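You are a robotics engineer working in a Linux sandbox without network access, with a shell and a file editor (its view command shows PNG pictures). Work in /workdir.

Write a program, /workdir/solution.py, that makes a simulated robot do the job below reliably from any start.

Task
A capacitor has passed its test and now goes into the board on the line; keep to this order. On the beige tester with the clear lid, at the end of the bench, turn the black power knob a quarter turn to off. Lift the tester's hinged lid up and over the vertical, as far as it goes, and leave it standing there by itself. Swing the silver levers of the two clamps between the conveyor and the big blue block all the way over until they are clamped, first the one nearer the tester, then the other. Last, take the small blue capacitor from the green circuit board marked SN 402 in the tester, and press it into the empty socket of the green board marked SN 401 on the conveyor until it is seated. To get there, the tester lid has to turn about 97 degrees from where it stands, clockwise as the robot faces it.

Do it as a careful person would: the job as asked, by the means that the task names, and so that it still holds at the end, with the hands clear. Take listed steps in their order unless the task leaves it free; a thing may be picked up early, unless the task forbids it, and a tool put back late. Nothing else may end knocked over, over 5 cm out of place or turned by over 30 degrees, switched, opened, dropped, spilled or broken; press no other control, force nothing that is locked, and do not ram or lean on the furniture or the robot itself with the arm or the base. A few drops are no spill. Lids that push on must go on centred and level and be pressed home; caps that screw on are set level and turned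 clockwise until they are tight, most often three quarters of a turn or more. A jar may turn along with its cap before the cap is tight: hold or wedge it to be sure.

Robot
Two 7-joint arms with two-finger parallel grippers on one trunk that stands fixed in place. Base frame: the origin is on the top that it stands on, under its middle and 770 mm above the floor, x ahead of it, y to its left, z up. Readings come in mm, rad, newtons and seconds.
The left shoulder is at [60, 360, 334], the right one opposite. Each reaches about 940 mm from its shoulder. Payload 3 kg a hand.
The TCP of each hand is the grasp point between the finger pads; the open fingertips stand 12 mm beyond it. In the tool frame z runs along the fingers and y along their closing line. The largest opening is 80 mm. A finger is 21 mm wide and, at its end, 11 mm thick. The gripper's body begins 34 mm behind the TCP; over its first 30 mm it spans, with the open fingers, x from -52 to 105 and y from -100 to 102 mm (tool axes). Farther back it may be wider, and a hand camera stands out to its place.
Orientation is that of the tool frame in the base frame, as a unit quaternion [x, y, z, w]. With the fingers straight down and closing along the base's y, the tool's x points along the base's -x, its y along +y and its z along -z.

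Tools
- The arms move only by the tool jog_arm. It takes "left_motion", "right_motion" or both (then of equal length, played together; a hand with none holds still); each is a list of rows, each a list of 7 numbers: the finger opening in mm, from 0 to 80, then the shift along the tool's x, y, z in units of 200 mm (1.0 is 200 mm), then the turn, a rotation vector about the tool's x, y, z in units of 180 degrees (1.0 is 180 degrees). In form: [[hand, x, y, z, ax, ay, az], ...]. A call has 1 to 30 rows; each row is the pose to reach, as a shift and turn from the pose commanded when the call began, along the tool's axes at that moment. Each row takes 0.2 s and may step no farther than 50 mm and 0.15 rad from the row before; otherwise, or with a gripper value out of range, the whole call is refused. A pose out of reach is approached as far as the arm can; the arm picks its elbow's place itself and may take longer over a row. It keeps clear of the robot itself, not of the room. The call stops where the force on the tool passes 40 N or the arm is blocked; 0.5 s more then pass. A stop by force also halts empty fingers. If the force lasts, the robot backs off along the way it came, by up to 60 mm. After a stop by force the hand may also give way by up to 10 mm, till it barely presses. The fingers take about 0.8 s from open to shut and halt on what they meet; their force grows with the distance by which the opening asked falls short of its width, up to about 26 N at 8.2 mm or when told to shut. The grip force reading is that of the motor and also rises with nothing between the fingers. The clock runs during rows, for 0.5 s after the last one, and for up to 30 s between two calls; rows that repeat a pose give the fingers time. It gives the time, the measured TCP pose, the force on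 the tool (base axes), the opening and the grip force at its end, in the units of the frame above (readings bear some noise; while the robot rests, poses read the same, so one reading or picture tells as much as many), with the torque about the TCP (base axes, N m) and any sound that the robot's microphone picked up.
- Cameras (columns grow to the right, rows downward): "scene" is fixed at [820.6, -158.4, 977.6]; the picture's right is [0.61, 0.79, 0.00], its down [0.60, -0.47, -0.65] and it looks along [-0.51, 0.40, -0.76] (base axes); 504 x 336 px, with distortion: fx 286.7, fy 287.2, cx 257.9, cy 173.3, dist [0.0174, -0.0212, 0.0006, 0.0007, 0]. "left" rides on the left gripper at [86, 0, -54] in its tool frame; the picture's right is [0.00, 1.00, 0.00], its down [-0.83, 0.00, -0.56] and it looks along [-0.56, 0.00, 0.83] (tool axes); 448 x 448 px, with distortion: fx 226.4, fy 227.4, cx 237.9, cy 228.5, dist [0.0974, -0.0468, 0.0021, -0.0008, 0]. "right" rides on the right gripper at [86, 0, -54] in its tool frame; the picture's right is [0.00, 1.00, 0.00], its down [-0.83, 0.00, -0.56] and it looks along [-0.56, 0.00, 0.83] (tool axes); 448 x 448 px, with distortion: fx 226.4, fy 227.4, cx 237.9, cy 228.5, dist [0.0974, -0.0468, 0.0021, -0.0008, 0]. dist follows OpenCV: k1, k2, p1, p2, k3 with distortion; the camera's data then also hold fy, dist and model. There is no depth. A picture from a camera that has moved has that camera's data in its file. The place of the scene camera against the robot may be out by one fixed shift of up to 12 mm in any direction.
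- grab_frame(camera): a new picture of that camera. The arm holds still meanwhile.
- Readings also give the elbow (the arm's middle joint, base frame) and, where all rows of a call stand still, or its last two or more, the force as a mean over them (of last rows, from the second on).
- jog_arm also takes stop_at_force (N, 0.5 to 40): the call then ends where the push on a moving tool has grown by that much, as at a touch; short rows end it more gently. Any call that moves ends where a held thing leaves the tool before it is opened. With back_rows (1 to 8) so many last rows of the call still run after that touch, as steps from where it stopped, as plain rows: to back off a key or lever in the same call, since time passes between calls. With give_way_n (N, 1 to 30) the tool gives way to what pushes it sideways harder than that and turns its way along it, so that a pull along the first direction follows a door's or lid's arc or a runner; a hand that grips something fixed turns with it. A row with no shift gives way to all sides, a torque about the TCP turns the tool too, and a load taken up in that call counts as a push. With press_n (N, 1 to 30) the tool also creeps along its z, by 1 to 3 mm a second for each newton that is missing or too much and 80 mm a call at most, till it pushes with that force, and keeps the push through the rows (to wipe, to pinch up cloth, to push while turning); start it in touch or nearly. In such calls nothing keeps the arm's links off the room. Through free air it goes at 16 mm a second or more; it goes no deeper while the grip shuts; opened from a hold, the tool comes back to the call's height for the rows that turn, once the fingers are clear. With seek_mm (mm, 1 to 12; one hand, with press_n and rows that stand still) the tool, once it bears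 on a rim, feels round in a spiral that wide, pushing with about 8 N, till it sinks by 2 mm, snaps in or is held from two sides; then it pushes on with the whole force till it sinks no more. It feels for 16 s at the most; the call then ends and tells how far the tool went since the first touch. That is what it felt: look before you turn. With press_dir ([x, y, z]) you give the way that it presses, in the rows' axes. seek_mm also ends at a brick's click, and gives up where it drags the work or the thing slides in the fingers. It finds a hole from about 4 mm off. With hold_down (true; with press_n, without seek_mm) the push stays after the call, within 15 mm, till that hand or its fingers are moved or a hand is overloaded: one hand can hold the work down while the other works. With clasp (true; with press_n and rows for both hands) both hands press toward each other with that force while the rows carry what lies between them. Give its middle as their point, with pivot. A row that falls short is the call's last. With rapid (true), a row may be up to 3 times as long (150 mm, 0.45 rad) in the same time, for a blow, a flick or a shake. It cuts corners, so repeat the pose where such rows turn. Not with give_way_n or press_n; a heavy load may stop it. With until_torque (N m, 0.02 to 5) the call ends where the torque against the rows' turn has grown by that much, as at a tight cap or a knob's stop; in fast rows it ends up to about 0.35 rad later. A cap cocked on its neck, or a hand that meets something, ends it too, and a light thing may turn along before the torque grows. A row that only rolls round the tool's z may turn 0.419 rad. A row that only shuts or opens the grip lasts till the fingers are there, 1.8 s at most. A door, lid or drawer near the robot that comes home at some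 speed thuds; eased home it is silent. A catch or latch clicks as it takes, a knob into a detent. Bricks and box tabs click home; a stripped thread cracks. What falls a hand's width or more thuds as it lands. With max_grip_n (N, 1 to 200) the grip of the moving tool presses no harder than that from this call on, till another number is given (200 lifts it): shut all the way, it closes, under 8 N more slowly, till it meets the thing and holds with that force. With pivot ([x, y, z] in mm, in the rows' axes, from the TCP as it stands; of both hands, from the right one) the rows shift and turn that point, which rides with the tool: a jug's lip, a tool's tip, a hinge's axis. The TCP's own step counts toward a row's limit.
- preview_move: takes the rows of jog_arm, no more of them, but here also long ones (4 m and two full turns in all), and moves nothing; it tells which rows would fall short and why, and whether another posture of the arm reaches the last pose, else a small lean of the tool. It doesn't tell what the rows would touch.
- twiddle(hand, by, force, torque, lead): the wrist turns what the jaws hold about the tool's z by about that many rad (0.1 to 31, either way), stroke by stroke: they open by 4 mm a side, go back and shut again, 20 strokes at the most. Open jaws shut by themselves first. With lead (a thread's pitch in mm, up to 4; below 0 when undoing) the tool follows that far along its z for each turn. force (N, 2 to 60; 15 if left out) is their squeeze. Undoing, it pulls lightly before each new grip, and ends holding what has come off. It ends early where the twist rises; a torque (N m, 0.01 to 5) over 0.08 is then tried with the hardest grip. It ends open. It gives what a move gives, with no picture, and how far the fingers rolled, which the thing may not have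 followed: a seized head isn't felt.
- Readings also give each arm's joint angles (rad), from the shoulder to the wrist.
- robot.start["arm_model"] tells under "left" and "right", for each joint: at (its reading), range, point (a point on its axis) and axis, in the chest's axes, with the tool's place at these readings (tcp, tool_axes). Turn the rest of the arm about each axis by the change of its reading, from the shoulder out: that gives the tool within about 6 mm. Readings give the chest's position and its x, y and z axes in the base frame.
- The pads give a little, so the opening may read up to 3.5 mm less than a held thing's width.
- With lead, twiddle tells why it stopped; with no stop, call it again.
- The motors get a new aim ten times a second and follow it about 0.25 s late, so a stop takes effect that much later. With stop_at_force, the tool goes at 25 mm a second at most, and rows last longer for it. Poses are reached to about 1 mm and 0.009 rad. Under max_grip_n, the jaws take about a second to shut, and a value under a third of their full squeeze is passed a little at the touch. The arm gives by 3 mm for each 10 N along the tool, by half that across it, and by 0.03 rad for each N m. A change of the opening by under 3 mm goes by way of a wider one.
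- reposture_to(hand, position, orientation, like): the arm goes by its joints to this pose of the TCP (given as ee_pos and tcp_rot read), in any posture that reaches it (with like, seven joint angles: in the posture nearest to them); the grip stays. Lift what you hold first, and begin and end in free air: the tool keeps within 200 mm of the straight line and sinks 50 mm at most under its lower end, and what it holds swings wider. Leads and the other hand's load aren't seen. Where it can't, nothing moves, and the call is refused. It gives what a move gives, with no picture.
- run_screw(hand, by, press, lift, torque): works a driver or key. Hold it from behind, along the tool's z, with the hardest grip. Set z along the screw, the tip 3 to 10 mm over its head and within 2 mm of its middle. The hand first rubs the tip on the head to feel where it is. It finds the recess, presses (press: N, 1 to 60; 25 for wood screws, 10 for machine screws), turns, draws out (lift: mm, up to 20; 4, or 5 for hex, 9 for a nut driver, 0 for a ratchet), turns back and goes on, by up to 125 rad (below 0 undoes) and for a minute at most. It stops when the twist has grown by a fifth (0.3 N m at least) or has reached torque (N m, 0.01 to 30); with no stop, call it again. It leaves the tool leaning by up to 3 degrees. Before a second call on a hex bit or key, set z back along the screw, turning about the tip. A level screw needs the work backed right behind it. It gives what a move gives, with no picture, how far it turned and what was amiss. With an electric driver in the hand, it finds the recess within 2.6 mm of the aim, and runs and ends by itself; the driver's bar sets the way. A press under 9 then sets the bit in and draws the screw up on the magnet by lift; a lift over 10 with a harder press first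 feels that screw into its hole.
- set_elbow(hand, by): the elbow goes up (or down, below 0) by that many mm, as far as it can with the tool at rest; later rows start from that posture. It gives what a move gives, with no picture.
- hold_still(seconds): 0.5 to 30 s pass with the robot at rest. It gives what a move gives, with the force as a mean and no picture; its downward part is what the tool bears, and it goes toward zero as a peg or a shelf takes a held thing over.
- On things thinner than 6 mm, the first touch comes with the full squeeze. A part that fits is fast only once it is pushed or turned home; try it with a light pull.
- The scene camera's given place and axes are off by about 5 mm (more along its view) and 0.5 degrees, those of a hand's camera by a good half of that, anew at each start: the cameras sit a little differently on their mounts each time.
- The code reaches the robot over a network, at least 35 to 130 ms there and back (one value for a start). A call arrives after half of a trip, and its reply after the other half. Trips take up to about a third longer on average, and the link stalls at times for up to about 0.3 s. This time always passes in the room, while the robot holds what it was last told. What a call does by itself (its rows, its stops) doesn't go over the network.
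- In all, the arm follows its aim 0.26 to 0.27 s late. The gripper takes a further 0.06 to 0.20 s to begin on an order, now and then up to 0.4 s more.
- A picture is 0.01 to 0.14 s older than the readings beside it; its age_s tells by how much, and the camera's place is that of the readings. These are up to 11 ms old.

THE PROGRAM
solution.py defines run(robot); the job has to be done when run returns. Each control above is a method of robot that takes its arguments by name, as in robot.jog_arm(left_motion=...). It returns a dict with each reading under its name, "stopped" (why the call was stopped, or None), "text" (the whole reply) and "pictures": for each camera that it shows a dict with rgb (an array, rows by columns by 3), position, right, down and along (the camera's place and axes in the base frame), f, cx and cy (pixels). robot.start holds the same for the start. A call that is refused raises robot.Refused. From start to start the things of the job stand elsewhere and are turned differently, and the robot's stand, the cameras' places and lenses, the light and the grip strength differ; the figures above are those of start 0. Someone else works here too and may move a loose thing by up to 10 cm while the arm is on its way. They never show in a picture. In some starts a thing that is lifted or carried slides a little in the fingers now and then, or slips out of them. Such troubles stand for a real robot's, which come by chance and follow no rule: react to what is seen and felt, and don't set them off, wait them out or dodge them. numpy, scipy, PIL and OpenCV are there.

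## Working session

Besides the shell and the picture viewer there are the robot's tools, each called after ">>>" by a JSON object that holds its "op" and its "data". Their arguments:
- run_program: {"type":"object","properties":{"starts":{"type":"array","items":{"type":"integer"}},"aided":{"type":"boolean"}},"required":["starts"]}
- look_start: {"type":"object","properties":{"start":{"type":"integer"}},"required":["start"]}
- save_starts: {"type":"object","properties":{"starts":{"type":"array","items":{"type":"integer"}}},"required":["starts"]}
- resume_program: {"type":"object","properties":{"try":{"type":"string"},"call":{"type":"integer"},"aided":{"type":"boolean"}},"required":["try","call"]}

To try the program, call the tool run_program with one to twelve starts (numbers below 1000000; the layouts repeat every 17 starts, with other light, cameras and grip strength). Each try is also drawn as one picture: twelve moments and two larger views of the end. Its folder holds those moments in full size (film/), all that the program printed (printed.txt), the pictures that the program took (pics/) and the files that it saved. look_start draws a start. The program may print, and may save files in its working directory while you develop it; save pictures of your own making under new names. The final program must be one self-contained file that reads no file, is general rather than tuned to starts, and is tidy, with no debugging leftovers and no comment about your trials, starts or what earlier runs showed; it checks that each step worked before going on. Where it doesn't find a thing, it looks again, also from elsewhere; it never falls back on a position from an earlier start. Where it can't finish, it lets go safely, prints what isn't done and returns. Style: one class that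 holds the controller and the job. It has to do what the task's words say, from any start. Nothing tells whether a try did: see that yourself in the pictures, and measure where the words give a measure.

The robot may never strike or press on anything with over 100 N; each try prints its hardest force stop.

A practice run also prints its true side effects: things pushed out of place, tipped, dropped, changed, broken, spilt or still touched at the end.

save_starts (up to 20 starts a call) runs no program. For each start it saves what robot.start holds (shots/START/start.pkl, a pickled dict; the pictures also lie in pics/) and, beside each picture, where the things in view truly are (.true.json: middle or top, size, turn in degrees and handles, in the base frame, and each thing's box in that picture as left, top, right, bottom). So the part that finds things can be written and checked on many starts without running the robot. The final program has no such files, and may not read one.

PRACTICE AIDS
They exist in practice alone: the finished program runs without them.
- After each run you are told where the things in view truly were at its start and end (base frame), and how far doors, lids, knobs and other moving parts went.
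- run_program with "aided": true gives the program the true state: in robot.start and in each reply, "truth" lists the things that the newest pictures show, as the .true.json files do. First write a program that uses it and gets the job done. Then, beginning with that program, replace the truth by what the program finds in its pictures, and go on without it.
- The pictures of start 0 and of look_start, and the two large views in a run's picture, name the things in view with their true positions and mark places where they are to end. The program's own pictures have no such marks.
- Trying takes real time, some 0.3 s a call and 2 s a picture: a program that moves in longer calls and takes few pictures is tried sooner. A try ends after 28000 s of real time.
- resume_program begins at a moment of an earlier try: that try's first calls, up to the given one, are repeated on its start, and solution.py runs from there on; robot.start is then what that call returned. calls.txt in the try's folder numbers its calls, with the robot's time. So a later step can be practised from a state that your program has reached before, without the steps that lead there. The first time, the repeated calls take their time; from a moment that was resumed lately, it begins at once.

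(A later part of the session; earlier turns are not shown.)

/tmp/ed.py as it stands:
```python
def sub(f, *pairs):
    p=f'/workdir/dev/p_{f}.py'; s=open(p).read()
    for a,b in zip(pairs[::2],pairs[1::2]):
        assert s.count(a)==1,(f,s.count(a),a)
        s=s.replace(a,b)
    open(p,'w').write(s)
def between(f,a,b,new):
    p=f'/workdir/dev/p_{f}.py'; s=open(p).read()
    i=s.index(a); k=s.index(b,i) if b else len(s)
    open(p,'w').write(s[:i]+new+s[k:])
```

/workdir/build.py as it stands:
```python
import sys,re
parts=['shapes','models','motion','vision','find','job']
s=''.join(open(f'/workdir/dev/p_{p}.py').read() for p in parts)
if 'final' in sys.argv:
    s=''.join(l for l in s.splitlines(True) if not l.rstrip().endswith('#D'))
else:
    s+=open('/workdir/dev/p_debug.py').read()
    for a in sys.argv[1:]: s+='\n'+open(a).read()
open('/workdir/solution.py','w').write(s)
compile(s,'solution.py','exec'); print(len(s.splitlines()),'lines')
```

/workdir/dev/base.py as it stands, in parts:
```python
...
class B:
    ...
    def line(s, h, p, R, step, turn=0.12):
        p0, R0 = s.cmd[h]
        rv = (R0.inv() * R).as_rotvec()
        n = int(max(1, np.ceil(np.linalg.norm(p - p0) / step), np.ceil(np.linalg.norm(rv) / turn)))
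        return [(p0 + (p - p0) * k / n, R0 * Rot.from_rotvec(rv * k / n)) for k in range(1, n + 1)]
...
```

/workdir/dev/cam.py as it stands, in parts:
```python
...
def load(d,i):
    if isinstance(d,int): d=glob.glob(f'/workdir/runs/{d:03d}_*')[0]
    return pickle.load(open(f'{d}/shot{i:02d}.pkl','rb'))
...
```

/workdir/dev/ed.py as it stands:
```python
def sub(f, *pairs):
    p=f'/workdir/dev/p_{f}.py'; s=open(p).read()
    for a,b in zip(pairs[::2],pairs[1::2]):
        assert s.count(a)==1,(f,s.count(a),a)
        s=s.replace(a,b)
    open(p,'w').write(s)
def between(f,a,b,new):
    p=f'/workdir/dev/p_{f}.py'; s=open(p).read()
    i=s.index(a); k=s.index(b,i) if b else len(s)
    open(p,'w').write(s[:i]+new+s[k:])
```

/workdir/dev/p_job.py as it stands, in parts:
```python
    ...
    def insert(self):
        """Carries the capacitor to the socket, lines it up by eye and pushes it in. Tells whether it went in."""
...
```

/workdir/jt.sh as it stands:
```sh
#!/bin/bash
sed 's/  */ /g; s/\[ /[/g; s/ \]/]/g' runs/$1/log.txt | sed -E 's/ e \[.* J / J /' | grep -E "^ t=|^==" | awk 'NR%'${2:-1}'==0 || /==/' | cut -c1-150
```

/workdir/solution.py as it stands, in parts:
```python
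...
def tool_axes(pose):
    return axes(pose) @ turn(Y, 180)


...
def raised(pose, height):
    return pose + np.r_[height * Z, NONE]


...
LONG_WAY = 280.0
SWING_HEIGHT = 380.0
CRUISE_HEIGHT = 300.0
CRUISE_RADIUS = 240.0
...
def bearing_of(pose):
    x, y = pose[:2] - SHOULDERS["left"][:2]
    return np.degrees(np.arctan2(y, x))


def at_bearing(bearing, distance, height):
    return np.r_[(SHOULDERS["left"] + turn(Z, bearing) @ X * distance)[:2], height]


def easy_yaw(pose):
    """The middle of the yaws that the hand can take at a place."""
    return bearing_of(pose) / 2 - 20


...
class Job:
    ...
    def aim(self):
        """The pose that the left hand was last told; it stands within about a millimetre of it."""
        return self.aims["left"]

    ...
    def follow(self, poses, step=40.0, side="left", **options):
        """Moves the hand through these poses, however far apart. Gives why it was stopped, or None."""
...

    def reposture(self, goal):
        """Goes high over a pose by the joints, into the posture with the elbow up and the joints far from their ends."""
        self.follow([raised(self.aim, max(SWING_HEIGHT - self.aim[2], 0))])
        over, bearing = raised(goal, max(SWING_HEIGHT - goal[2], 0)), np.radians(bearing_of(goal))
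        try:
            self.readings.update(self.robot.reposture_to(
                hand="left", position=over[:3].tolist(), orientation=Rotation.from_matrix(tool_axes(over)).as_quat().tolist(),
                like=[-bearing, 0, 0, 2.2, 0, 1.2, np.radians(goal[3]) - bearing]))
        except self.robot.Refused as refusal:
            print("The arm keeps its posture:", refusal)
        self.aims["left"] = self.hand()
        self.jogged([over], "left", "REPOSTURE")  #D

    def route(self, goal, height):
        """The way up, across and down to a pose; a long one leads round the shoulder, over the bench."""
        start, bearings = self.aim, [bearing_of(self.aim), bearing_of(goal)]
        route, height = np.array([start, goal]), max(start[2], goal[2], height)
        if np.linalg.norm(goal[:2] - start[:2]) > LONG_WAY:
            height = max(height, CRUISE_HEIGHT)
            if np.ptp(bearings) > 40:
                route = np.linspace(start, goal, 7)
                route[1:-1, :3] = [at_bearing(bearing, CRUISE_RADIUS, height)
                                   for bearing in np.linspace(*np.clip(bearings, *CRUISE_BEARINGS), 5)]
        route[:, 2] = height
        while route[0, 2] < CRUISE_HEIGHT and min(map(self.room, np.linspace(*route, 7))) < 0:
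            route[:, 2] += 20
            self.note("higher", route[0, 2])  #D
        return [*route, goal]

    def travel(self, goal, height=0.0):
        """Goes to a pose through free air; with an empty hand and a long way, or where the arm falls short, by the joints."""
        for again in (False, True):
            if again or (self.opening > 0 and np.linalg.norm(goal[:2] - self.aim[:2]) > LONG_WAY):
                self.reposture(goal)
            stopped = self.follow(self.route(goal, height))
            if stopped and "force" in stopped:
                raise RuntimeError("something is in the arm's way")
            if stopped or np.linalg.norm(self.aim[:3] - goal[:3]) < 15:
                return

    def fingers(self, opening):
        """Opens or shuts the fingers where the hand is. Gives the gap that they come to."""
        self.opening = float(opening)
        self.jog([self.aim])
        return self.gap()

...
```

View /workdir/start0/pics/000_scene.png

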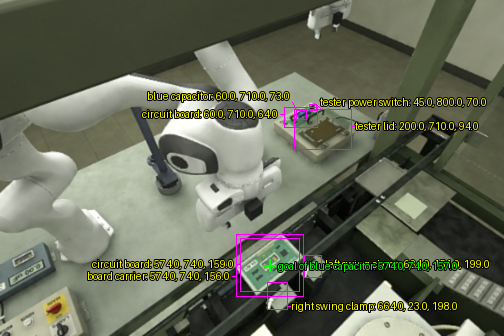

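```bash
cd /workdir && ls runs/020_start39 runs/020_start39/film | head -100 | tr '\n' ' '; sed -n 60,100p runs/020_start39/log.txt | sed 's/  */ /g' | cut -c1-260
```

```text
runs/020_start39: calls.txt film film.png log.txt pics printed.txt shot00.pkl shot01.pkl shot02.pkl shot03.pkl shot04.pkl shot05.pkl shot06.pkl shot07.pkl shot08.pkl shot09.pkl shot10.pkl shot11.pkl shot12.pkl shot13.pkl shot14.pkl shot15.pkl shot16.pkl shot17.pkl shot18.pkl shot19.pkl shot20.pkl shot21.pkl shot22.pkl shot23.pkl shot24.pkl solution.py  runs/020_start39/film: 00_0s.png 01_25s.png 02_40s.png 03_61s.png 04_73s.png 05_98s.png 06_113s.png 07_141s.png 08_159s.png 09_187s.png 10_213s.png 11_251s.png  t=73.4 l 1 [377.9 648.7 194.4 89.6 0.3 45.6] e [ 0. -0.1 0. 0. 0. 0. ] F [0.3, -0.2, 0.5] T [0.0, 0.01, 0.02] g 25.8 0.1 J [-2.47 -0.83 1.81 2.14 0.24 1.42 0.61] E [302. 270. 532.] 
 t=75.3 l 6 [419.9 648.8 234.7 89.6 0.3 45.6] e [-0.9 0. -1.7 -0. 0. 0. ] F [-0.1, 0.0, 0.6] T [-0.02, 0.0, -0.01] g 25.8 0.0 J [-2.5 -0.83 1.8 1.98 0.22 1.57 0.62] E [308. 280. 536.] 
shot 7
swing 100.0 99.9 1.0
== closing the clamps
board 0.86 [572.89 23.69 159.89 -0.25 0. 0. ]
 t=82.5 l 6 [421.3 648.1 378.5 89.7 0.3 45.4] e [ 0.8 -0.7 -1.5 0.1 -0. -0.2] F [-0.7, 0.9, 0.2] T [-0.02, 0.01, 0.01] g 79.6 0.0 J [-2.42 -0.72 1.6 1.8 0.08 1.83 0.56] E [272. 280. 569.] 
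 t=85.9 l 1 [527.7 487.1 505.3 60.4 -6.3 19.9] e [-49.4 536.2 120. 60.7 -6.3 19.9] F [0.6, -0.2, -0.4] T [0.01, 0.02, -0.01] g 79.6 0.1 REPOSTURE stopped (left hand): the arm was blocked (hand on something outside); the commanded pose is now the measured one J
 t=91.7 l 24 [374.7 101.6 495.6 5.7 -0.6 2.2] e [-52.9 32.4 -9.7 1.4 -0.1 0.6] F [0.0, 0.6, 0.1] T [0.01, -0.01, -0.01] g 79.6 0.1 stopped in row 22 (left hand): the arm was blocked (hand on something outside); the commanded pose is now the measured one J [-0.
shot 8
board 0.94 [574.48 22.5 154.46 -0.22 0. 0. ]
 t=98.3 l 14 [401.2 99.5 494.8 10.2 -0.8 2. ] e [-165.3 12.6 219.6 -29.5 -0.8 2. ] F [0.0, 0.3, 0.5] T [-0.03, 0.02, -0.02] g 79.6 0.0 stopped in row 4 (left hand): the arm was blocked; the commanded pose is now the measured one J [-0.82 -0.96 0.91 2. 0.69 1.7
shot 9
 t=99.6 l 16 [403.3 96.8 494.1 9.9 -0.5 2. ] e [-236.1 74.6 224.1 10.1 -15.5 2. ] F [-0.4, -0.7, -0.1] T [0.0, 0.03, 0.0] g 79.6 0.0 stopped in row 3 (left hand): the arm was blocked; the commanded pose is now the measured one J [-0.83 -0.95 0.92 1.99 0.69 1.7
shot 10
 t=100.8 l 19 [407.1 92.9 493.5 8.7 -0.6 2.3] e [-125.9 138.1 227.4 49. 11.4 -9.7] F [0.9, -0.3, -0.3] T [-0.02, -0.01, 0.01] g 79.6 0.1 stopped in row 3 (left hand): the arm was blocked; the commanded pose is now the measured one J [-0.83 -0.94 0.93 1.98 0.68
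shot 11
 t=102.2 l 22 [417.8 86.8 493.2 3.4 -0.4 2.4] e [-163.2 102.1 229.5 83.7 -0.4 2.4] F [0.0, -0.6, 0.2] T [-0.09, 0.0, 0.0] g 79.6 0.0 stopped in row 4 (left hand): the arm was blocked; the commanded pose is now the measured one J [-0.84 -0.9 0.96 1.95 0.67 1.75
shot 12
BOARD [574.17 22.47 154.95 0.08 0.08 0.45] [ 0.34 0.57 -2.81 0.04 0.21 -0.19] 0.93
clamps 0.91 [667.02 76.42 197.05 -0.06 0. 0. ]
 t=107.1 l 3 [417.8 86.8 493.2 3.5 -0.4 2.4] e [ 0. -0. 0. 0.1 -0. -0. ] F [-0.8, 0.8, 0.0] T [0.0, -0.03, 0.0] g 79.6 0.1 J [-0.84 -0.9 0.96 1.95 0.67 1.75 0.1 ] E [-32. 153. 569.] 
 t=108.1 l 1 [415.6 85.5 492.9 2.2 -0. 2.1] e [-283.7 80.5 112.9 60.2 -0. 2.1] F [0.3, 0.8, -0.6] T [0.02, 0.0, 0.01] g 79.6 0.0 REPOSTURE stopped (left hand): the arm was blocked (hand on something outside); the commanded pose is now the measured one J [-0.83
 t=109.4 l 17 [460.6 72.4 493. -7.4 0.2 1.8] e [-238.7 67.4 168. 50.6 0.2 1.8] F [0.4, 0.2, -0.2] T [-0.01, -0.06, -0.01] g 79.6 0.1 stopped in row 4 (left hand): the arm was blocked; the commanded pose is now the measured one J [-0.93 -0.75 1.09 1.83 0.62 1.6
shot 13
 t=112.0 l 15 [688. 38.4 491.5 -0.9 0. 0.3] e [-32.4 5.6 185.7 -0.9 0. 0.3] F [-0.2, -0.2, 0.4] T [0.02, 0.03, 0.03] g 79.6 0.1 J [-2.35 -0.91 1.98 0.5 0.89 1.97 0.28] E [305. 222. 503.] TEXT t: 112.0 left_ee_pos: [688.0, 38.4, 491.5] left_tcp_rot: [0.008, 1.0
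 t=113.2 l 3 [687.9 38.2 491.6 -0.9 0. 0.3] e [-0.1 -0.2 0.1 0. 0. 0. ] F [0.0, -1.3, -0.3] T [0.04, 0.03, 0.02] g 79.6 0.0 J [-2.35 -0.91 1.98 0.5 0.89 1.97 0.28] E [305. 222. 503.] 
 t=115.0 l 1 [656.4 18.7 559.9 -1.9 -10. 5.6] e [-64. -14.1 179.9 -1.8 -10. 5.6] F [0.1, -0.5, 0.2] T [0.01, 0.0, 0.01] g 79.6 0.1 REPOSTURE stopped (left hand): the arm was blocked (forearm on something outside); the commanded pose is now the measured one J [
 t=116.1 l 13 [660.5 19.9 560.2 -1.9 -9.3 4.9] e [-59.9 -12.9 254.4 -1.8 -9.3 4.9] F [0.6, 0.4, 0.2] T [0.01, 0.01, -0.03] g 79.6 0.0 J [-2.22 -0.81 1.96 0.52 0.71 1.92 0.29] E [271. 206. 528.] TEXT t: 116.1 left_ee_pos: [660.5, 19.9, 560.2] left_tcp_rot: [0.0
shot 14
CLAMPS [666.81 75.86 197.18 -0. 0. 0. ] 0.96
swing -67 -61.91 1.0
 t=119.3 l 21 [668.4 41.8 557. -31.7 -4.7 2.3] e [ -7.4 -17.3 305.8 30.2 -4.7 2.3] F [-0.7, 0.9, -0.2] T [-0.03, -0.01, -0.02] g 19.9 0.1 J [-2.35 -0.8 2.08 0.47 0.76 1.96 -0.23] E [291. 229. 526.] TEXT t: 119.3 left_ee_pos: [668.4, 41.8, 557.0] left_tcp_rot: 
 t=120.5 l 3 [668.3 41.8 557. -31.7 -4.6 2.4] e [-0.1 0. 0. -0. 0.1 0.1] F [-0.6, 1.1, 0.1] T [0.0, 0.01, -0.01] g 19.9 0.0 J [-2.35 -0.8 2.08 0.47 0.76 1.97 -0.23] E [291. 229. 526.] 
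 t=121.6 l 1 [667.6 41.9 557.2 -31.3 -4.5 3.2] e [ -8.2 -17.2 177.2 30.7 -4.5 3.2] F [0.4, 0.8, 0.1] T [-0.01, 0.03, 0.01] g 19.9 0.0 REPOSTURE stopped (left hand): the arm was blocked (forearm on something outside); the commanded pose is now the measured one 
 t=123.0 l 17 [668.2 45.8 557.2 -36.1 -4.1 2.5] e [ -7.6 -13.3 306. 25.8 -4.1 2.5] F [-0.3, -0.3, 0.9] T [-0.01, 0.0, -0.02] g 19.9 0.0 J [-2.37 -0.8 2.1 0.44 0.76 1.98 -0.3 ] E [298. 235. 523.] TEXT t: 123.0 left_ee_pos: [668.2, 45.8, 557.2] left_tcp_rot: [0.
 t=132.5 l 24 [672.3 53.4 342.3 -53. -1.5 0.8] e [-0.9 -1.3 0.4 0.3 -0.2 -0.1] F [0.5, 0.1, -0.9] T [-0.01, -0.01, 0.01] g 19.9 0.0 {'stop_at_force': 8} J [-1.79 -0.86 1.8 1.44 0.85 1.46 -0.9 ] E [192. 133. 528.] 
 t=137.8 l 14 [675.7 59.9 233. -62. 0.3 -0. ] e [-0.1 0.8 -1.2 -0.1 0.3 -0. ] F [-0.5, 0.4, 0.4] T [-0.01, 0.02, 0.0] g 19.9 0.0 {'stop_at_force': 8} J [-1.82 -0.95 1.93 1.55 0.91 1.3 -1.1 ] E [206. 115. 498.] 
 t=139.4 l 4 [675.8 59.8 216.7 -62. 0.3 -0. ] e [ 0. 0.7 0.5 -0.1 0.3 -0. ] F [0.0, -0.4, 0.1] T [-0.02, -0.03, -0.04] g 19.9 0.1 {'stop_at_force': 8} J [-1.83 -0.97 1.94 1.56 0.92 1.28 -1.11] E [207. 110. 488.] 
 t=140.6 l 1 [676.7 60.1 216.8 -61.3 -0.2 -0.3] e [ 0.9 0.8 0.5 0.6 -0.2 -0.3] F [3.2, 0.8, -0.2] T [-0.05, 0.13, 0.27] g 6.9 19.9 J [-1.83 -0.96 1.95 1.56 0.93 1.28 -1.1 ] E [208. 111. 493.] 
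 t=144.6 l 17 [685.5 75.2 216.7 -0.8 -0.1 0.3] e [-0.3 -0.7 0.5 -0.8 -0.1 0.3] F [-2.7, -0.6, 0.7] T [0.15, 0.01, -0.23] g 6.5 20.2 J [-1.82 -1.06 1.84 1.54 1.03 1.35 -0.1 ] E [209. 101. 470.] 
```

```bash
cd /workdir && python3 -c "
from PIL import Image
ims=[Image.open('runs/020_start39/film/'+n) for n in ['04_73s.png','05_98s.png','06_113s.png','07_141s.png']]
print(ims[0].size)
w,h=ims[0].size
s=Image.new('RGB',(2*w,2*h))
for i,im in enumerate(ims): s.paste(im,((i%2)*w,(i//2)*h))
s.save('v/s.png')
"
```

```text
(640, 400)
```

View /workdir/v/s.png

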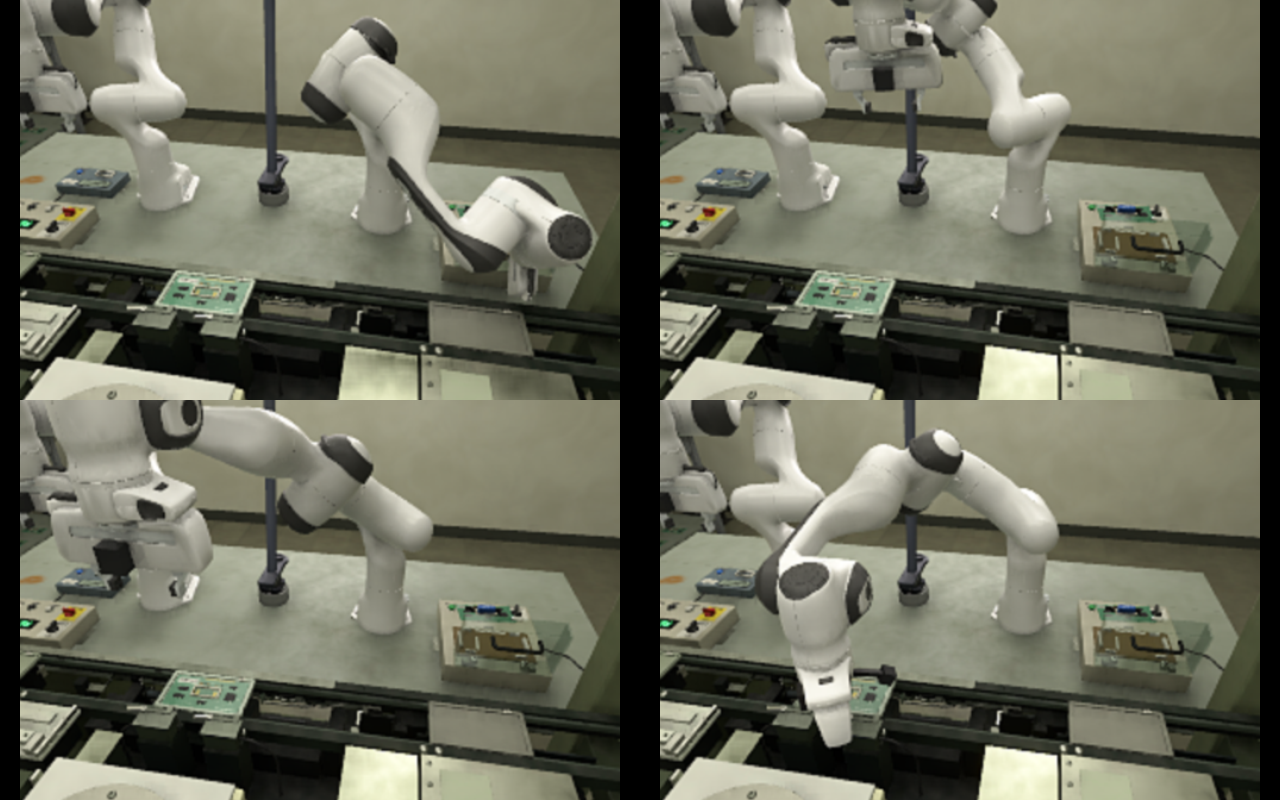

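```bash
cd /workdir && cat > /tmp/beam.py <<'E'
import json, numpy as np
d=json.load(open('start0/pics/000_scene.json'))
print({k:d[k] for k in d if k!='rgb'})
P=np.array(d['position']);F=np.array([d['right'],d['down'],d['along']])
for px in [(0,112),(100,77),(200,42),(320,0),(0,30),(90,0)]:
    r=np.array([(px[0]-d['cx'])/d['f'],(px[1]-d['cy'])/d['f'],1])@F
    print(px,[ (P+r*(z-P[2])/r[2]).round() .tolist() for z in (780,820,860)])
E
python3 /tmp/beam.py; ./jt.sh 020_start36 2 | head -70; ./jt.sh 018_start36 | head -20
```

```text
{'position': [820.6, -158.4, 977.6], 'right': [0.6136, 0.7896, 0.0], 'down': [0.5997, -0.466, -0.6505], 'along': [-0.5137, 0.3991, -0.7595], 'f': 286.7, 'cx': 257.9, 'cy': 173.3, 'fy': 287.2, 'dist': [0.0174, -0.0212, 0.0006, 0.0007, 0], 'model': 'radial', 'age_s': 0.018}
(0, 112) [[440.0, -226.0, 780.0], [517.0, -212.0, 820.0], [594.0, -198.0, 860.0]]
(100, 77) [[436.0, -114.0, 780.0], [514.0, -123.0, 820.0], [592.0, -132.0, 860.0]]
(200, 42) [[430.0, 36.0, 780.0], [509.0, -4.0, 820.0], [588.0, -43.0, 860.0]]
(320, 0) [[420.0, 301.0, 780.0], [501.0, 208.0, 820.0], [582.0, 115.0, 860.0]]
(0, 30) [[199.0, -194.0, 780.0], [325.0, -187.0, 820.0], [451.0, -180.0, 860.0]]
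(90, 0) [[154.0, -41.0, 780.0], [289.0, -64.0, 820.0], [424.0, -88.0, 860.0]]
== switching the tester off
 t=14.3 l 12 [51.4 668.8 229.6 0. -15. 12.3] J [-1.92 -0.73 0.28 3.03 0.72 0.75 -2.18] E [133. 227. 624.] 
 t=21.3 l 12 [47.9 761.7 185.9 -89.7 -0.1 -0.1] J [-1.85 -0.18 0.26 2.7 0.08 0.62 -3.22] E [73. 384. 658.] 
 t=25.9 l 4 [44.5 799.7 100.7 -90.6 0.2 -0.] J [-1.9 0.17 0.27 2.6 -0.12 0.38 -3.11] E [39. 489. 634.] 
 t=28.8 l 1 [45.3 799.9 82.6 -90.2 0.2 -0.] J [-1.87 0.22 0.24 2.59 -0.16 0.34 -3.06] E [33. 504. 628.] 
 t=35.3 l 3 [45.2 799.9 82.6 0. 0.2 0.] J [-1.55 0.22 -0.05 2.59 0.02 0.33 -1.62] E [60. 510. 623.] 
 t=37.5 l 1 [44.6 799.5 82.2 2.1 0.3 0.] J [-1.54 0.22 -0.06 2.59 0.02 0.33 -1.58] E [60. 510. 623.] 
 t=40.7 l 5 [83.1 798.2 166.1 0.2 -0.2 0.1] J [-1.48 -0.03 -0.04 2.6 0. 0.57 -1.52] E [64. 435. 651.] 
== opening the lid
 t=46.2 l 17 [150.3 699.7 198.3 90.1 0.1 0.2] J [-1.6 -0.38 0.32 2.84 0.19 0.67 0.13] E [88. 314. 658.] 
 t=50.2 l 4 [150.4 699.9 157.6 90.2 -0.2 -0.] J [-1.6 -0.25 0.33 2.87 0.17 0.51 0.14] E [86. 358. 663.] 
 t=53.0 l 1 [150. 700.4 138.5 90.2 -0.1 -0.1] J [-1.61 -0.18 0.34 2.88 0.14 0.44 0.16] E [83. 381. 657.] 
 t=61.4 l 12 [373. 700.5 200.3 90. 0.4 43.9] J [-1.41 0.42 0.82 2.03 -0.64 1.6 1.29] E [147. 528. 601.] 
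 t=64.0 l 1 [377.2 701.3 193.7 90. 0.1 45.3] J [-1.37 0.45 0.8 2. -0.66 1.62 1.32] E [156. 535. 592.] 
== closing the clamps
 t=75.3 l 1 [388.5 240.1 450. -0.1 -0.2 -0.2] J [0.33 -0.67 0.02 2.39 0.01 1.42 0.34] E [-62. 403. 634.] 
 t=83.6 l 3 [389.3 239.7 449.5 0. 0.3 0.1] J [0.33 -0.66 0.02 2.38 0.01 1.42 0.34] E [-59. 399. 634.] 
 t=87.5 l 5 [579.8 0.8 382.1 0.2 -0.2 -0.1] J [0.65 0.23 -0.05 1.64 0.01 1.27 0.6] E [184. 273. 622.] 
 t=98.8 l 12 [637.5 73.3 272.5 0.1 14.8 0.] J [0.46 0.49 -0.04 1.49 0.13 1.39 0.39] E [262. 264. 574.] 
 t=105.8 l 13 [579.5 35.2 266. -80.1 -0.2 -0.] J [0.47 0.26 0.1 1.91 -0.03 0.97 -0.82] E [200. 280. 621.] 
 t=114.7 l 12 [719.5 81.6 308.1 0.2 -0. -0.] J [0.53 0.56 -0.18 1.33 0.1 1.25 0.35] E [273. 251. 559.] 
 t=120.4 l 4 [675.2 110.4 233.9 -59.3 -0. 0.2] J [0.44 0.44 -0.06 1.71 0.03 0.98 -0.67] E [252. 275. 584.] 
 t=123.0 l 1 [676.5 110.5 216.8 -59. 0. -0.2] J [0.44 0.47 -0.06 1.72 0.04 0.96 -0.67] E [255. 273. 578.] 
 t=128.2 l 2 [685.3 125.9 216.7 0.9 0.2 0.3] J [0.55 0.49 -0.22 1.7 0.12 0.97 0.3] E [259. 260. 572.] 
 t=130.1 l 2 [685.3 126. 216.7 4.2 -0. 0.7] J [0.56 0.49 -0.23 1.7 0.12 0.97 0.36] E [257. 261. 572.] 
 t=133.1 l 5 [686.2 126.2 260.4 5.7 0.1 0.1] J [0.55 0.44 -0.23 1.66 0.11 1.06 0.39] E [247. 267. 586.] 
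 t=139.3 l 14 [675.8 -17.2 250.3 -59.7 0.1 0.1] J [0.55 0.62 0.01 1.38 -0.01 1.14 -0.49] E [273. 228. 545.] 
 t=142.5 l 4 [675.9 -17.9 215.6 -60.3 0.1 -0.1] J [0.54 0.66 0.01 1.42 -0.01 1.07 -0.5] E [283. 227. 535.] 
 t=147.7 l 17 [685.8 -1.8 215.8 -0.6 -0.3 0.1] J [0.67 0.66 -0.19 1.42 0.13 1.07 0.45] E [273. 213. 534.] 
 t=149.7 l 2 [685.7 -1.4 215.8 2.3 -0.3 0.2] J [0.68 0.66 -0.2 1.42 0.13 1.07 0.5] E [271. 210. 534.] 
 t=152.0 l 1 [685.3 -1.2 215.8 4.1 -0.7 0.2] J [0.68 0.66 -0.21 1.43 0.13 1.06 0.53] E [269. 208. 536.] 
 t=155.4 l 6 [705.9 0.3 300. -0.1 0.1 -0.2] J [0.63 0.67 -0.19 1.18 0.13 1.3 0.45] E [281. 220. 530.] 
== seating the capacitor
 t=156.9 l 4 [706.1 -1. 380.8 -0.1 0.1 -0.2] J [0.61 0.69 -0.18 0.94 0.12 1.52 0.46] E [286. 221. 527.] 
 t=163.7 l 10 [91.1 770. 175.2 25. -0.1 0.1] J [-1.4 -0.12 -0.1 2.68 -0.02 0.58 -1.04] E [59. 402. 658.] 
 t=168.7 l 7 [50.5 711. 118.4 2.7 -0.2 0.1] J [-1.4 -0.1 -0.22 2.88 -0.05 0.36 -1.52] E [49. 410. 655.] 
 t=172.0 l 4 [51.2 710. 101.3 2.7 -0.2 0.1] J [-1.38 -0.03 -0.22 2.88 -0.01 0.29 -1.54] E [57. 431. 649.] 
 t=175.3 l 1 [51.1 710.6 83. 3.1 0.1 -0.3] J [-1.36 0.05 -0.22 2.87 0.04 0.23 -1.57] E [60. 457. 646.] 
 t=182.3 l 24 [287.9 299.6 299.2 0.9 0.2 0.] J [-0.53 -1.37 0.7 2.94 0.69 1.53 -0.38] E [-171. 163. 458.] 
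 t=188.1 l 5 [572.4 73.5 189.8 -0.6 0.9 -0.] J [-1.45 -1. 1.74 1.97 1.08 1.24 -0.16] E [107. 80. 496.] 
 t=190.7 l 6 [572. 72.6 183.3 -0.6 0.7 0.3] J [-1.45 -1.01 1.75 1.98 1.09 1.23 -0.15] E [105. 77. 489.] 
 t=193.5 l 3 [573.2 73.9 189.1 -0.6 0.7 0.1] J [-1.45 -1. 1.74 1.97 1.08 1.23 -0.15] E [106. 79. 494.] 
 t=196.7 l 3 [573. 73.6 186.6 -0.1 0.7 0.1] J [-1.45 -1. 1.75 1.97 1.08 1.23 -0.15] E [109. 77. 492.] 
 t=200.0 l 1 [573.5 73.6 177.6 -0.1 0.8 0.1] J [-1.46 -1.01 1.76 1.98 1.09 1.22 -0.15] E [111. 79. 490.] 
 t=203.0 l 5 [574. 72.7 205.6 -0.1 0.1 -0.2] J [-1.44 -0.98 1.71 1.97 1.06 1.24 -0.14] E [104. 80. 500.] 
 t=206.3 l 7 [574.6 73.2 190.7 -0. 0.1 -0.2] J [-1.45 -0.99 1.74 1.98 1.08 1.22 -0.14] E [108. 79. 494.] 
 t=209.7 l 6 [574.5 73.7 214.3 -0.1 0.1 -0.2] J [-1.43 -0.96 1.7 1.97 1.04 1.25 -0.13] E [106. 85. 506.] 
 t=214.5 l 8 [613.2 101.2 277. -0.2 -0.2 -0.2] J [-1.54 -0.92 1.64 1.84 0.96 1.35 -0.15] E [134. 104. 519.] 
 t=217.3 l 6 [614. 100.1 333.7 -0.2 0.1 -0.] J [-1.54 -0.87 1.58 1.75 0.88 1.45 -0.1] E [136. 115. 537.] 
 t=163.7 l 11 [208.7 545. 300.1 20.3 0.5 0.1] J [-2.86 1.72 2.28 2.87 -0.92 1.9 0.42] TEXT t: 163.7 left_ee_pos: [208.7, 545.0, 300.1] left_tcp_rot: [
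```

```bash
cd /workdir && cat > dev/fk.py <<'E'
import pickle, numpy as np
from scipy.spatial.transform import Rotation as R
from scipy.optimize import least_squares
st=pickle.load(open('/workdir/shots/0/start.pkl','rb'))
M=st['arm_model']['left']; CH=np.array(st['chest position'] if 'chest position' in st else [0,0,334.])
J=M['joints'] if 'joints' in M else None
def fk(q):
    Rm=np.eye(3); t=np.zeros(3); pts=[]
    for j,a in zip(J,q):
        p=np.array(j['point'],float); ax=np.array(j['axis'],float)
        pts.append(Rm@p+t+CH)
        r=R.from_rotvec(ax*(a-j['at'])).as_matrix()
        t=t+Rm@(p-r@p); Rm=Rm@r
    return Rm@np.array(M['tcp'])+t+CH, Rm@np.array(M['tool_axes']).T, np.array(pts)
LO=np.array([j['range'][0] for j in J]);HI=np.array([j['range'][1] for j in J])
def ik(pos,rot,like,w=0.02):
    def res(q):
        p,r,_=fk(q); return np.r_[(p-pos)/100,R.from_matrix(r@rot.T).as_rotvec()*3,w*(q-like)]
    s=least_squares(res,np.clip(like,LO+1e-3,HI-1e-3),bounds=(LO,HI)); return s.x,np.linalg.norm(s.fun[:6])
if __name__=='__main__':
    print(M.keys()); print(fk([-2.42,-0.72,1.6,1.8,0.08,1.83,0.56])); print(LO,HI)
E
python3 dev/fk.py
```

```text
Traceback (most recent call last):
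  File "/workdir/dev/fk.py", line 15, in <module>
    LO=np.array([j['range'][0] for j in J]);HI=np.array([j['range'][1] for j in J])
                                        ^
TypeError: 'NoneType' object is not iterable
```

```bash
cd /workdir && python3 -c "
import pickle
st=pickle.load(open('/workdir/shots/0/start.pkl','rb'))
print(st['arm_model']['left']); print([k for k in st])"
```

```text
{'at': [-1.39557, -0.44628, -0.12549, 2.18882, -0.05498, 1.39644, -1.49924], 'range': [[-2.86234, 2.86234], [-1.72788, 1.72788], [-2.86234, 2.86234], [0.10472, 3.03687], [-2.86234, 2.86234], [-0.57596, 3.12414], [-3.64774, 2.07694]], 'point': [[60.0, 360.0, 0.0], [60.0, 360.0, 0.0], [36.2, 225.7, 285.1], [38.9, 300.2, 320.4], [62.5, 692.0, 334.9], [62.5, 692.0, 334.9], [68.7, 779.8, 227.9]], 'axis': [[0.0, 0.0, -1.0], [-0.9847, 0.1743, 0.0], [0.0752, 0.425, -0.9021], [-0.9966, 0.0618, -0.054], [-0.0703, -0.9823, 0.1736], [-0.9974, 0.0714, 0.0001], [0.0001, 0.0001, 1.0]], 'slides': [False, False, False, False, False, False, False], 'tcp': [68.7, 779.8, 127.9], 'tool_axes': [[-1.0, 0.0, 0.0001], [0.0, 1.0, -0.0001], [-0.0001, -0.0001, -1.0]]}
['stopped', 'text', 't', 'left_ee_pos', 'left_tcp_rot', 'left_force', 'left_torque', 'left_finger_gap', 'left_grip_force', 'left_joint angles', 'left_elbow', 'right_ee_pos', 'right_tcp_rot', 'right_force', 'right_torque', 'right_finger_gap', 'right_grip_force', 'right_joint angles', 'right_elbow', 'chest position', 'chest axes', 'pictures', 'arm_model']
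```

```bash
cd /workdir && cat > dev/fk.py <<'E'
import pickle, numpy as np
from scipy.spatial.transform import Rotation as R
from scipy.optimize import least_squares
np.set_printoptions(precision=2,suppress=True,linewidth=200)
st=pickle.load(open('/workdir/shots/0/start.pkl','rb'))
M=st['arm_model']['left']; CH=np.array([0,0,334.])
def rot(ax,a):
    K=np.array([[0,-ax[2],ax[1]],[ax[2],0,-ax[0]],[-ax[1],ax[0],0]]); return np.eye(3)+np.sin(a)*K+(1-np.cos(a))*K@K
def fk(q):
    Rm=np.eye(3); t=np.zeros(3); pts=[]
    for p,ax,at,a in zip(M['point'],M['axis'],M['at'],q):
        p=np.array(p,float); ax=np.array(ax,float); ax/=np.linalg.norm(ax)
        pts.append(Rm@p+t+CH)
        r=rot(ax,a-at)
        t=t+Rm@(p-r@p); Rm=Rm@r
    return Rm@np.array(M['tcp'])+t+CH, Rm@np.array(M['tool_axes']).T, np.array(pts)
LO,HI=np.array(M['range']).T
def ik(pos,rt,like,w=0.02):
    like=np.array(like,float)
    def res(q):
        p,r,_=fk(q); return np.r_[(p-pos)/100,R.from_matrix(r@rt.T).as_rotvec()*3,w*(q-like)]
    s=least_squares(res,np.clip(like,LO+1e-3,HI-1e-3),bounds=(LO,HI)); return s.x,np.linalg.norm(s.fun[:6])
def tool(yaw,pitch=0,roll=0): return R.from_euler('ZYX',[yaw,pitch,roll],degrees=True).as_matrix()@R.from_euler('y',180,degrees=True).as_matrix()
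def atb(b,r,z): return np.array([60+r*np.cos(np.radians(b)),360+r*np.sin(np.radians(b)),z])
def nominal(p,yaw):
    b=np.arctan2(p[1]-360,p[0]-60); return ik(p,tool(yaw),[-b,0,0,2.2,0,1.2,np.radians(yaw)-b])[0]
def path(q0,q1):
    P=[fk(q) for q in np.linspace(q0,q1,21)]
    tcp=np.array([p[0] for p in P]); top=np.array([p[2][6] for p in P]); tilt=np.degrees(np.arccos([-p[1][2,2] for p in P]))
    return tcp,top,tilt
if __name__=='__main__':
    q0=[-2.42,-0.72,1.6,1.8,0.08,1.83,0.56]
    print(fk(q0)[0]); q1=nominal(np.array([577,-49,385.]),0); print(q1)
    tcp,top,tilt=path(q0,q1); print(np.c_[tcp,top,tilt].round())
    for H,Rr in ((300,300),(300,340),(320,300)):
      for b0,y0,b1,y1 in ((39,90,-38,0),(39,0,-38,0),(-34,0,55,25),(-45,-60,55,25),(55,25,-45,0)):
        out=[]
        for j3 in (-1.5,-1,-.5,0,.5,1,1.5):
            p=atb(b0,Rr,H); b=np.radians(b0)
            q0,e=ik(p,tool(y0),[-b-j3*0.8,-.8,j3,2.6,0,1.2,np.radians(y0)-b],0.1); q0,e=ik(p,tool(y0),q0,0.001)
            tcp,top,tilt=path(q0,nominal(atb(b1,Rr,H),y1))
            out.append(f"j3={q0[2]:.1f} e{e:.2f} z {tcp[:,2].min():.0f}..{tcp[:,2].max():.0f} x{tcp[:,0].max():.0f} t{tilt.max():.0f}")
        print(H,Rr,b0,y0,b1,' | '.join(out))
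E
python3 dev/fk.py
```

```text
[420.74 648.99 377.96]
[ 0.67  0.32 -0.    1.5  -0.    1.32  0.67]
[[421. 649. 378. 492. 649. 448.  45.]
 [450. 619. 410. 514. 609. 486.  40.]
 [474. 587. 440. 529. 570. 521.  35.]
 [494. 556. 467. 539. 533. 553.  30.]
 [509. 526. 492. 545. 500. 581.  26.]
 [522. 496. 513. 549. 470. 606.  22.]
 [534. 469. 530. 551. 443. 626.  18.]
 [544. 442. 544. 554. 419. 641.  14.]
 [555. 417. 553. 558. 397. 651.  11.]
 [566. 391. 558. 564. 375. 657.   9.]
 [577. 364. 559. 573. 353. 658.   7.]
 [589. 335. 556. 582. 328. 655.   5.]
 [600. 303. 548. 593. 301. 647.   4.]
 [611. 268. 536. 603. 270. 636.   4.]
 [619. 230. 521. 613. 234. 621.   4.]
 [624. 188. 503. 619. 194. 603.   4.]
 [625. 144. 482. 622. 150. 582.   4.]
 [622.  97. 459. 620. 103. 559.   4.]
 [613.  48. 435. 612.  53. 535.   3.]
 [598.  -0. 410. 598.   2. 510.   2.]
 [577. -49. 385. 577. -49. 485.  nan]]
300 300 39 90 -38 j3=-0.7 e0.00 z 300..318 x354 tnan | j3=-0.5 e0.00 z 300..309 x357 tnan | j3=-0.3 e0.00 z 300..302 x359 tnan | j3=0.0 e0.00 z 300..300 x360 tnan | j3=0.3 e0.00 z 300..302 x359 tnan | j3=0.5 e0.00 z 300..309 x357 tnan | j3=0.7 e0.00 z 300..318 x354 tnan
300 300 39 0 -38 j3=-0.7 e0.00 z 300..318 x354 tnan | j3=-0.5 e0.00 z 300..309 x357 tnan | j3=-0.3 e0.00 z 300..302 x359 tnan | j3=0.0 e0.00 z 300..300 x360 tnan | j3=0.3 e0.00 z 300..302 x359 tnan | j3=0.5 e0.00 z 300..309 x357 tnan | j3=0.7 e0.00 z 300..318 x354 tnan
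300 300 -34 0 55 j3=-0.7 e0.00 z 300..318 x354 tnan | j3=-0.5 e0.00 z 300..309 x357 tnan | j3=-0.3 e0.00 z 300..302 x359 tnan | j3=0.0 e0.00 z 300..300 x360 tnan | j3=0.3 e0.00 z 300..302 x359 tnan | j3=0.5 e0.00 z 300..309 x357 tnan | j3=0.7 e0.00 z 300..318 x354 tnan
300 300 -45 -60 55 j3=-0.7 e0.00 z 300..318 x354 tnan | j3=-0.5 e0.00 z 300..309 x357 tnan | j3=-0.3 e0.00 z 300..302 x359 tnan | j3=0.0 e0.00 z 300..300 x360 tnan | j3=0.3 e0.00 z 300..302 x359 tnan | j3=0.5 e0.00 z 300..309 x357 tnan | j3=0.7 e0.00 z 300..318 x354 tnan
300 300 55 25 -45 j3=-0.7 e0.00 z 300..318 x354 tnan | j3=-0.5 e0.00 z 300..309 x357 tnan | j3=-0.3 e0.00 z 300..302 x359 tnan | j3=0.0 e0.00 z 300..300 x360 tnan | j3=0.3 e0.00 z 300..302 x359 tnan | j3=0.5 e0.00 z 300..309 x357 tnan | j3=0.7 e0.00 z 300..318 x354 tnan
300 340 39 90 -38 j3=-0.8 e0.00 z 300..323 x395 tnan | j3=-0.6 e0.00 z 300..312 x398 tnan | j3=-0.3 e0.00 z 300..303 x400 tnan | j3=0.0 e0.00 z 300..300 x400 tnan | j3=0.3 e0.00 z 300..303 x400 tnan | j3=0.6 e0.00 z 300..312 x398 tnan | j3=0.8 e0.00 z 300..323 x395 tnan
300 340 39 0 -38 j3=-0.8 e0.00 z 300..323 x395 tnan | j3=-0.6 e0.00 z 300..312 x398 tnan | j3=-0.3 e0.00 z 300..303 x400 tnan | j3=0.0 e0.00 z 300..300 x400 tnan | j3=0.3 e0.00 z 300..303 x400 tnan | j3=0.6 e0.00 z 300..312 x398 tnan | j3=0.8 e0.00 z 300..323 x395 tnan
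300 340 -34 0 55 j3=-0.8 e0.00 z 300..323 x395 tnan | j3=-0.6 e0.00 z 300..312 x398 tnan | j3=-0.3 e0.00 z 300..303 x399 tnan | j3=0.0 e0.00 z 300..300 x400 tnan | j3=0.3 e0.00 z 300..303 x399 tnan | j3=0.6 e0.00 z 300..312 x398 tnan | j3=0.8 e0.00 z 300..323 x395 tnan
300 340 -45 -60 55 j3=-0.8 e0.00 z 300..323 x395 tnan | j3=-0.6 e0.00 z 300..312 x398 tnan | j3=-0.3 e0.00 z 300..303 x400 tnan | j3=0.0 e0.00 z 300..300 x400 tnan | j3=0.3 e0.00 z 300..303 x400 tnan | j3=0.6 e0.00 z 300..312 x398 tnan | j3=0.8 e0.00 z 300..323 x395 tnan
300 340 55 25 -45 j3=-0.8 e0.00 z 300..323 x395 tnan | j3=-0.6 e0.00 z 300..312 x398 tnan | j3=-0.3 e0.00 z 300..303 x400 tnan | j3=0.0 e0.00 z 300..300 x400 tnan | j3=0.3 e0.00 z 300..303 x400 tnan | j3=0.6 e0.00 z 300..312 x398 tnan | j3=0.8 e0.00 z 300..323 x395 tnan
320 300 39 90 -38 j3=-0.7 e0.00 z 320..338 x353 tnan | j3=-0.5 e0.00 z 320..329 x357 tnan | j3=-0.3 e0.00 z 320..322 x359 tnan | j3=0.0 e0.00 z 320..320 x360 tnan | j3=0.3 e0.00 z 320..322 x359 tnan | j3=0.5 e0.00 z 320..329 x357 tnan | j3=0.7 e0.00 z 320..338 x353 tnan
320 300 39 0 -38 j3=-0.7 e0.00 z 320..338 x353 tnan | j3=-0.5 e0.00 z 320..329 x357 tnan | j3=-0.3 e0.00 z 320..322 x359 tnan | j3=0.0 e0.00 z 320..320 x360 tnan | j3=0.3 e0.00 z 320..322 x359 tnan | j3=0.5 e0.00 z 320..329 x357 tnan | j3=0.7 e0.00 z 320..338 x353 tnan
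320 300 -34 0 55 j3=-0.7 e0.00 z 320..338 x353 tnan | j3=-0.5 e0.00 z 320..329 x357 tnan | j3=-0.3 e0.00 z 320..322 x359 tnan | j3=0.0 e0.00 z 320..320 x360 tnan | j3=0.3 e0.00 z 320..322 x359 tnan | j3=0.5 e0.00 z 320..329 x357 tnan | j3=0.7 e0.00 z 320..338 x353 tnan
320 300 -45 -60 55 j3=-0.7 e0.00 z 320..338 x353 tnan | j3=-0.5 e0.00 z 320..329 x357 tnan | j3=-0.3 e0.00 z 320..322 x359 tnan | j3=0.0 e0.00 z 320..320 x360 tnan | j3=0.3 e0.00 z 320..322 x359 tnan | j3=0.5 e0.00 z 320..329 x357 tnan | j3=0.7 e0.00 z 320..338 x353 tnan
320 300 55 25 -45 j3=-0.7 e0.00 z 320..338 x353 tnan | j3=-0.5 e0.00 z 320..329 x357 tnan | j3=-0.3 e0.00 z 320..322 x359 tnan | j3=0.0 e0.00 z 320..320 x360 tnan | j3=0.3 e0.00 z 320..322 x359 tnan | j3=0.5 e0.00 z 320..329 x357 tnan | j3=0.7 e0.00 z 320..338 x353 tnan/workdir/dev/fk.py:29: RuntimeWarning: invalid value encountered in arccos
  tcp=np.array([p[0] for p in P]); top=np.array([p[2][6] for p in P]); tilt=np.degrees(np.arccos([-p[1][2,2] for p in P]))
```

```bash
cd /workdir && cat > /tmp/b2.py <<'E'
import sys; sys.path.insert(0,'/workdir/dev')
from fk import *
import warnings; warnings.simplefilter('ignore')
def postures(p,yaw,sign):
    b=np.arctan2(p[1]-360,p[0]-60); out=[]
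    for j3 in np.arange(-2.4,2.5,0.4):
        best=None
        for j2 in (0.3,1.0):
          for j1 in (-b-j3,-b-j3+np.pi,-b-j3-np.pi):
            like=np.clip([j1,sign*j2,j3,2.2,0,1.2,np.radians(yaw)-b],LO+.01,HI-.01)
            def res(q):
                pp,r,_=fk(q); return np.r_[(pp-p)/100,R.from_matrix(r@tool(yaw).T).as_rotvec()*3,3*(q[2]-j3),0.001*(q-like)]
            s=least_squares(res,like,bounds=(LO,HI),max_nfev=40)
            if s.cost<1e-4 and s.x[1]*sign>0 and abs(s.x[4])<1.6: best=s.x;break
          if best is not None: break
        if best is not None: out.append(best)
    return out
H=320
for name,p,yaw,g,gy in (('lid',[420,650,H],90,[577,-49,385],0),('clamps',[690,-30,H],0,[90,760,H],25),('hubA',atb(39,300,H),0,[577,-49,385],0),('hubB',atb(-34,300,H),0,[90,760,H],25)):
    q1=nominal(np.array(g,float),gy)
    for sign in (1,-1):
        s=[]
        for q0 in postures(np.array(p,float),yaw,sign):
            tcp,top,tilt=path(q0,q1); under=top[:,0]>300
            s.append(f"{q0[1]:.1f}/{q0[2]:.1f}: {tcp[:,2].min():.0f}..{(top[under,2].max()-100) if under.any() else 0:.0f} t{np.nanmax(tilt):.0f}")
        print(name,sign,' | '.join(s))
E
python3 /tmp/b2.py
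```

```text
lid 1 0.3/-2.4: 312..385 t12 | 0.6/-2.0: 229..385 t17 | 0.6/2.0: 230..385 t17
lid -1 -0.8/-1.2: 320..501 t16 | -0.3/-0.8: 320..398 t8 | -0.3/-0.4: 320..385 t4 | -0.2/0.0: 320..385 tnan | -0.3/0.4: 320..385 t4 | -0.3/0.8: 320..398 t8 | -0.8/1.2: 320..501 t16
clamps 1 1.2/-1.6: 271..327 t26 | 1.0/-1.2: 302..321 t18 | 0.8/-0.8: 320..337 t12 | 0.7/-0.4: 320..357 t5 | 0.7/-0.0: 320..364 tnan | 0.7/0.4: 320..357 t5 | 0.8/0.8: 320..337 t12 | 1.0/1.2: 302..321 t18 | 1.2/1.6: 271..327 t26
clamps -1 -1.2/1.6: 320..641 t31 | -1.0/2.0: 320..573 t27 | -0.8/2.4: 320..514 t26
hubA 1 1.1/-2.4: 150..385 t37
hubA -1 -1.2/-0.8: 320..474 t12 | -0.9/-0.4: 320..420 t6 | -0.8/0.0: 320..408 tnan | -0.9/0.4: 320..420 t6 | -1.2/0.8: 320..474 t12
hubB 1 1.1/2.4: 102..320 t45
hubB -1 -1.2/-0.8: 320..364 t4 | -0.9/-0.4: 320..332 t1 | -0.8/0.0: 320..325 tnan | -0.9/0.4: 320..332 t1 | -1.2/0.8: 320..364 t4
```

```bash
cd /workdir && grep -h -o -E "stopped[^J]{0,160}" runs/*/log.txt | sed -E 's/[0-9.]+/N/g' | sort | uniq -c | sort -rn | head -20; grep -l blocked runs/*/log.txt
```

```text
     76 stopped in row N (left hand): the force on the tool changed by as much as was asked; the commanded pose now lies on the row's line, as far along as the tool got  
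      5 stopped in row N (left hand): the arm was blocked; the commanded pose is now the measured one  
      2 stopped in row N (left hand): the force on the tool changed by as much as was asked; the commanded pose now lies on the row's line, as far along as th  
      2 stopped (left hand): the arm was blocked (hand on something outside); the commanded pose is now the measured one  
      2 stopped (left hand): the arm was blocked (forearm on something outside); the commanded pose is now the measured one  
      1 stopped in row N (left hand): the held thing left the tool; the commanded pose is now the measured one thud 
      1 stopped in row N (left hand): the force on the tool passed its limit at N N (the readings are from after the stop); the commanded pose is now the measured one  
      1 stopped in row N (left hand): the force on the tool passed its limit at N N (the readings are from after the stop); the commanded pose is now the mea  
      1 stopped in row N (left hand): the arm was blocked (hand on something outside); the commanded pose is now the measured one  
runs/020_start39/log.txt
```

```bash
cd /workdir && cp -r dev bak/dev_020 && cat > /tmp/e.py <<'E'
exec(open('/workdir/dev/ed.py').read())
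between('motion','    def reposture(self, goal):','    def route(self','''    def reposture(self, goal):
        """Swings by the joints to over a pose, into the posture with the elbow up and the joints far from their ends.

        The swing leads close round the shoulder, where it can't rise to the beam over the line. An arm whose upper
        joint leans back is drawn in along a straight line first.
        """
        start = np.r_[self.aim[:2], SWING_HEIGHT, self.aim[3:]]
        drawn_in = self.readings["left_joint angles"][1] < 0
        self.follow([start, near_shoulder(start) if drawn_in else np.r_[start[:4], 0, 0]])
        bearing = np.radians(bearing_of(goal))
        for pose in (near_shoulder(goal), raised(goal, max(SWING_HEIGHT - goal[2], 0))):
            try:
                self.readings.update(self.robot.reposture_to(
                    hand="left", position=pose[:3].tolist(),
                    orientation=Rotation.from_matrix(tool_axes(pose)).as_quat().tolist(),
                    like=[-bearing, 0, 0, 2.2, 0, 1.2, np.radians(goal[3]) - bearing]))
            except self.robot.Refused as refusal:
                print("The arm keeps its posture:", refusal)
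            self.aims["left"] = self.hand()
            self.jogged([pose], "left", "REPOSTURE")  #D

''')
between('motion','    def travel(self','    def fingers(self','''    def travel(self, goal, height=0.0):
        """Goes to a pose through free air; by the joints with an empty hand and a long way, or where the arm sticks."""
        for again in (False, True):
            if again or (self.opening > 0 and np.linalg.norm(goal[:2] - self.aim[:2]) > LONG_WAY):
                self.reposture(goal)
            stopped = self.follow(self.route(goal, height)) or ""
            if "force" in stopped or (again and "blocked" in stopped):
                raise RuntimeError("something is in the arm's way")
            if "left the tool" in stopped or np.linalg.norm(self.aim[:3] - goal[:3]) < 15:
                return

''')
sub('models','SWING_HEIGHT = 380.0\n','SWING_HEIGHT = 320.0\nSWING_RADIUS = 300.0\n',
'def easy_yaw(pose):','''def near_shoulder(pose):
    """A level pose over the bench, on the way from the shoulder to this one."""
    return np.r_[at_bearing(np.clip(bearing_of(pose), -60, 130), SWING_RADIUS, SWING_HEIGHT), pose[3], 0, 0]


def easy_yaw(pose):''')
E
python3 /tmp/e.py && python3 build.py && python3 -c "import ast;ast.parse(open('solution.py').read())"
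```

```text
975 lines
```

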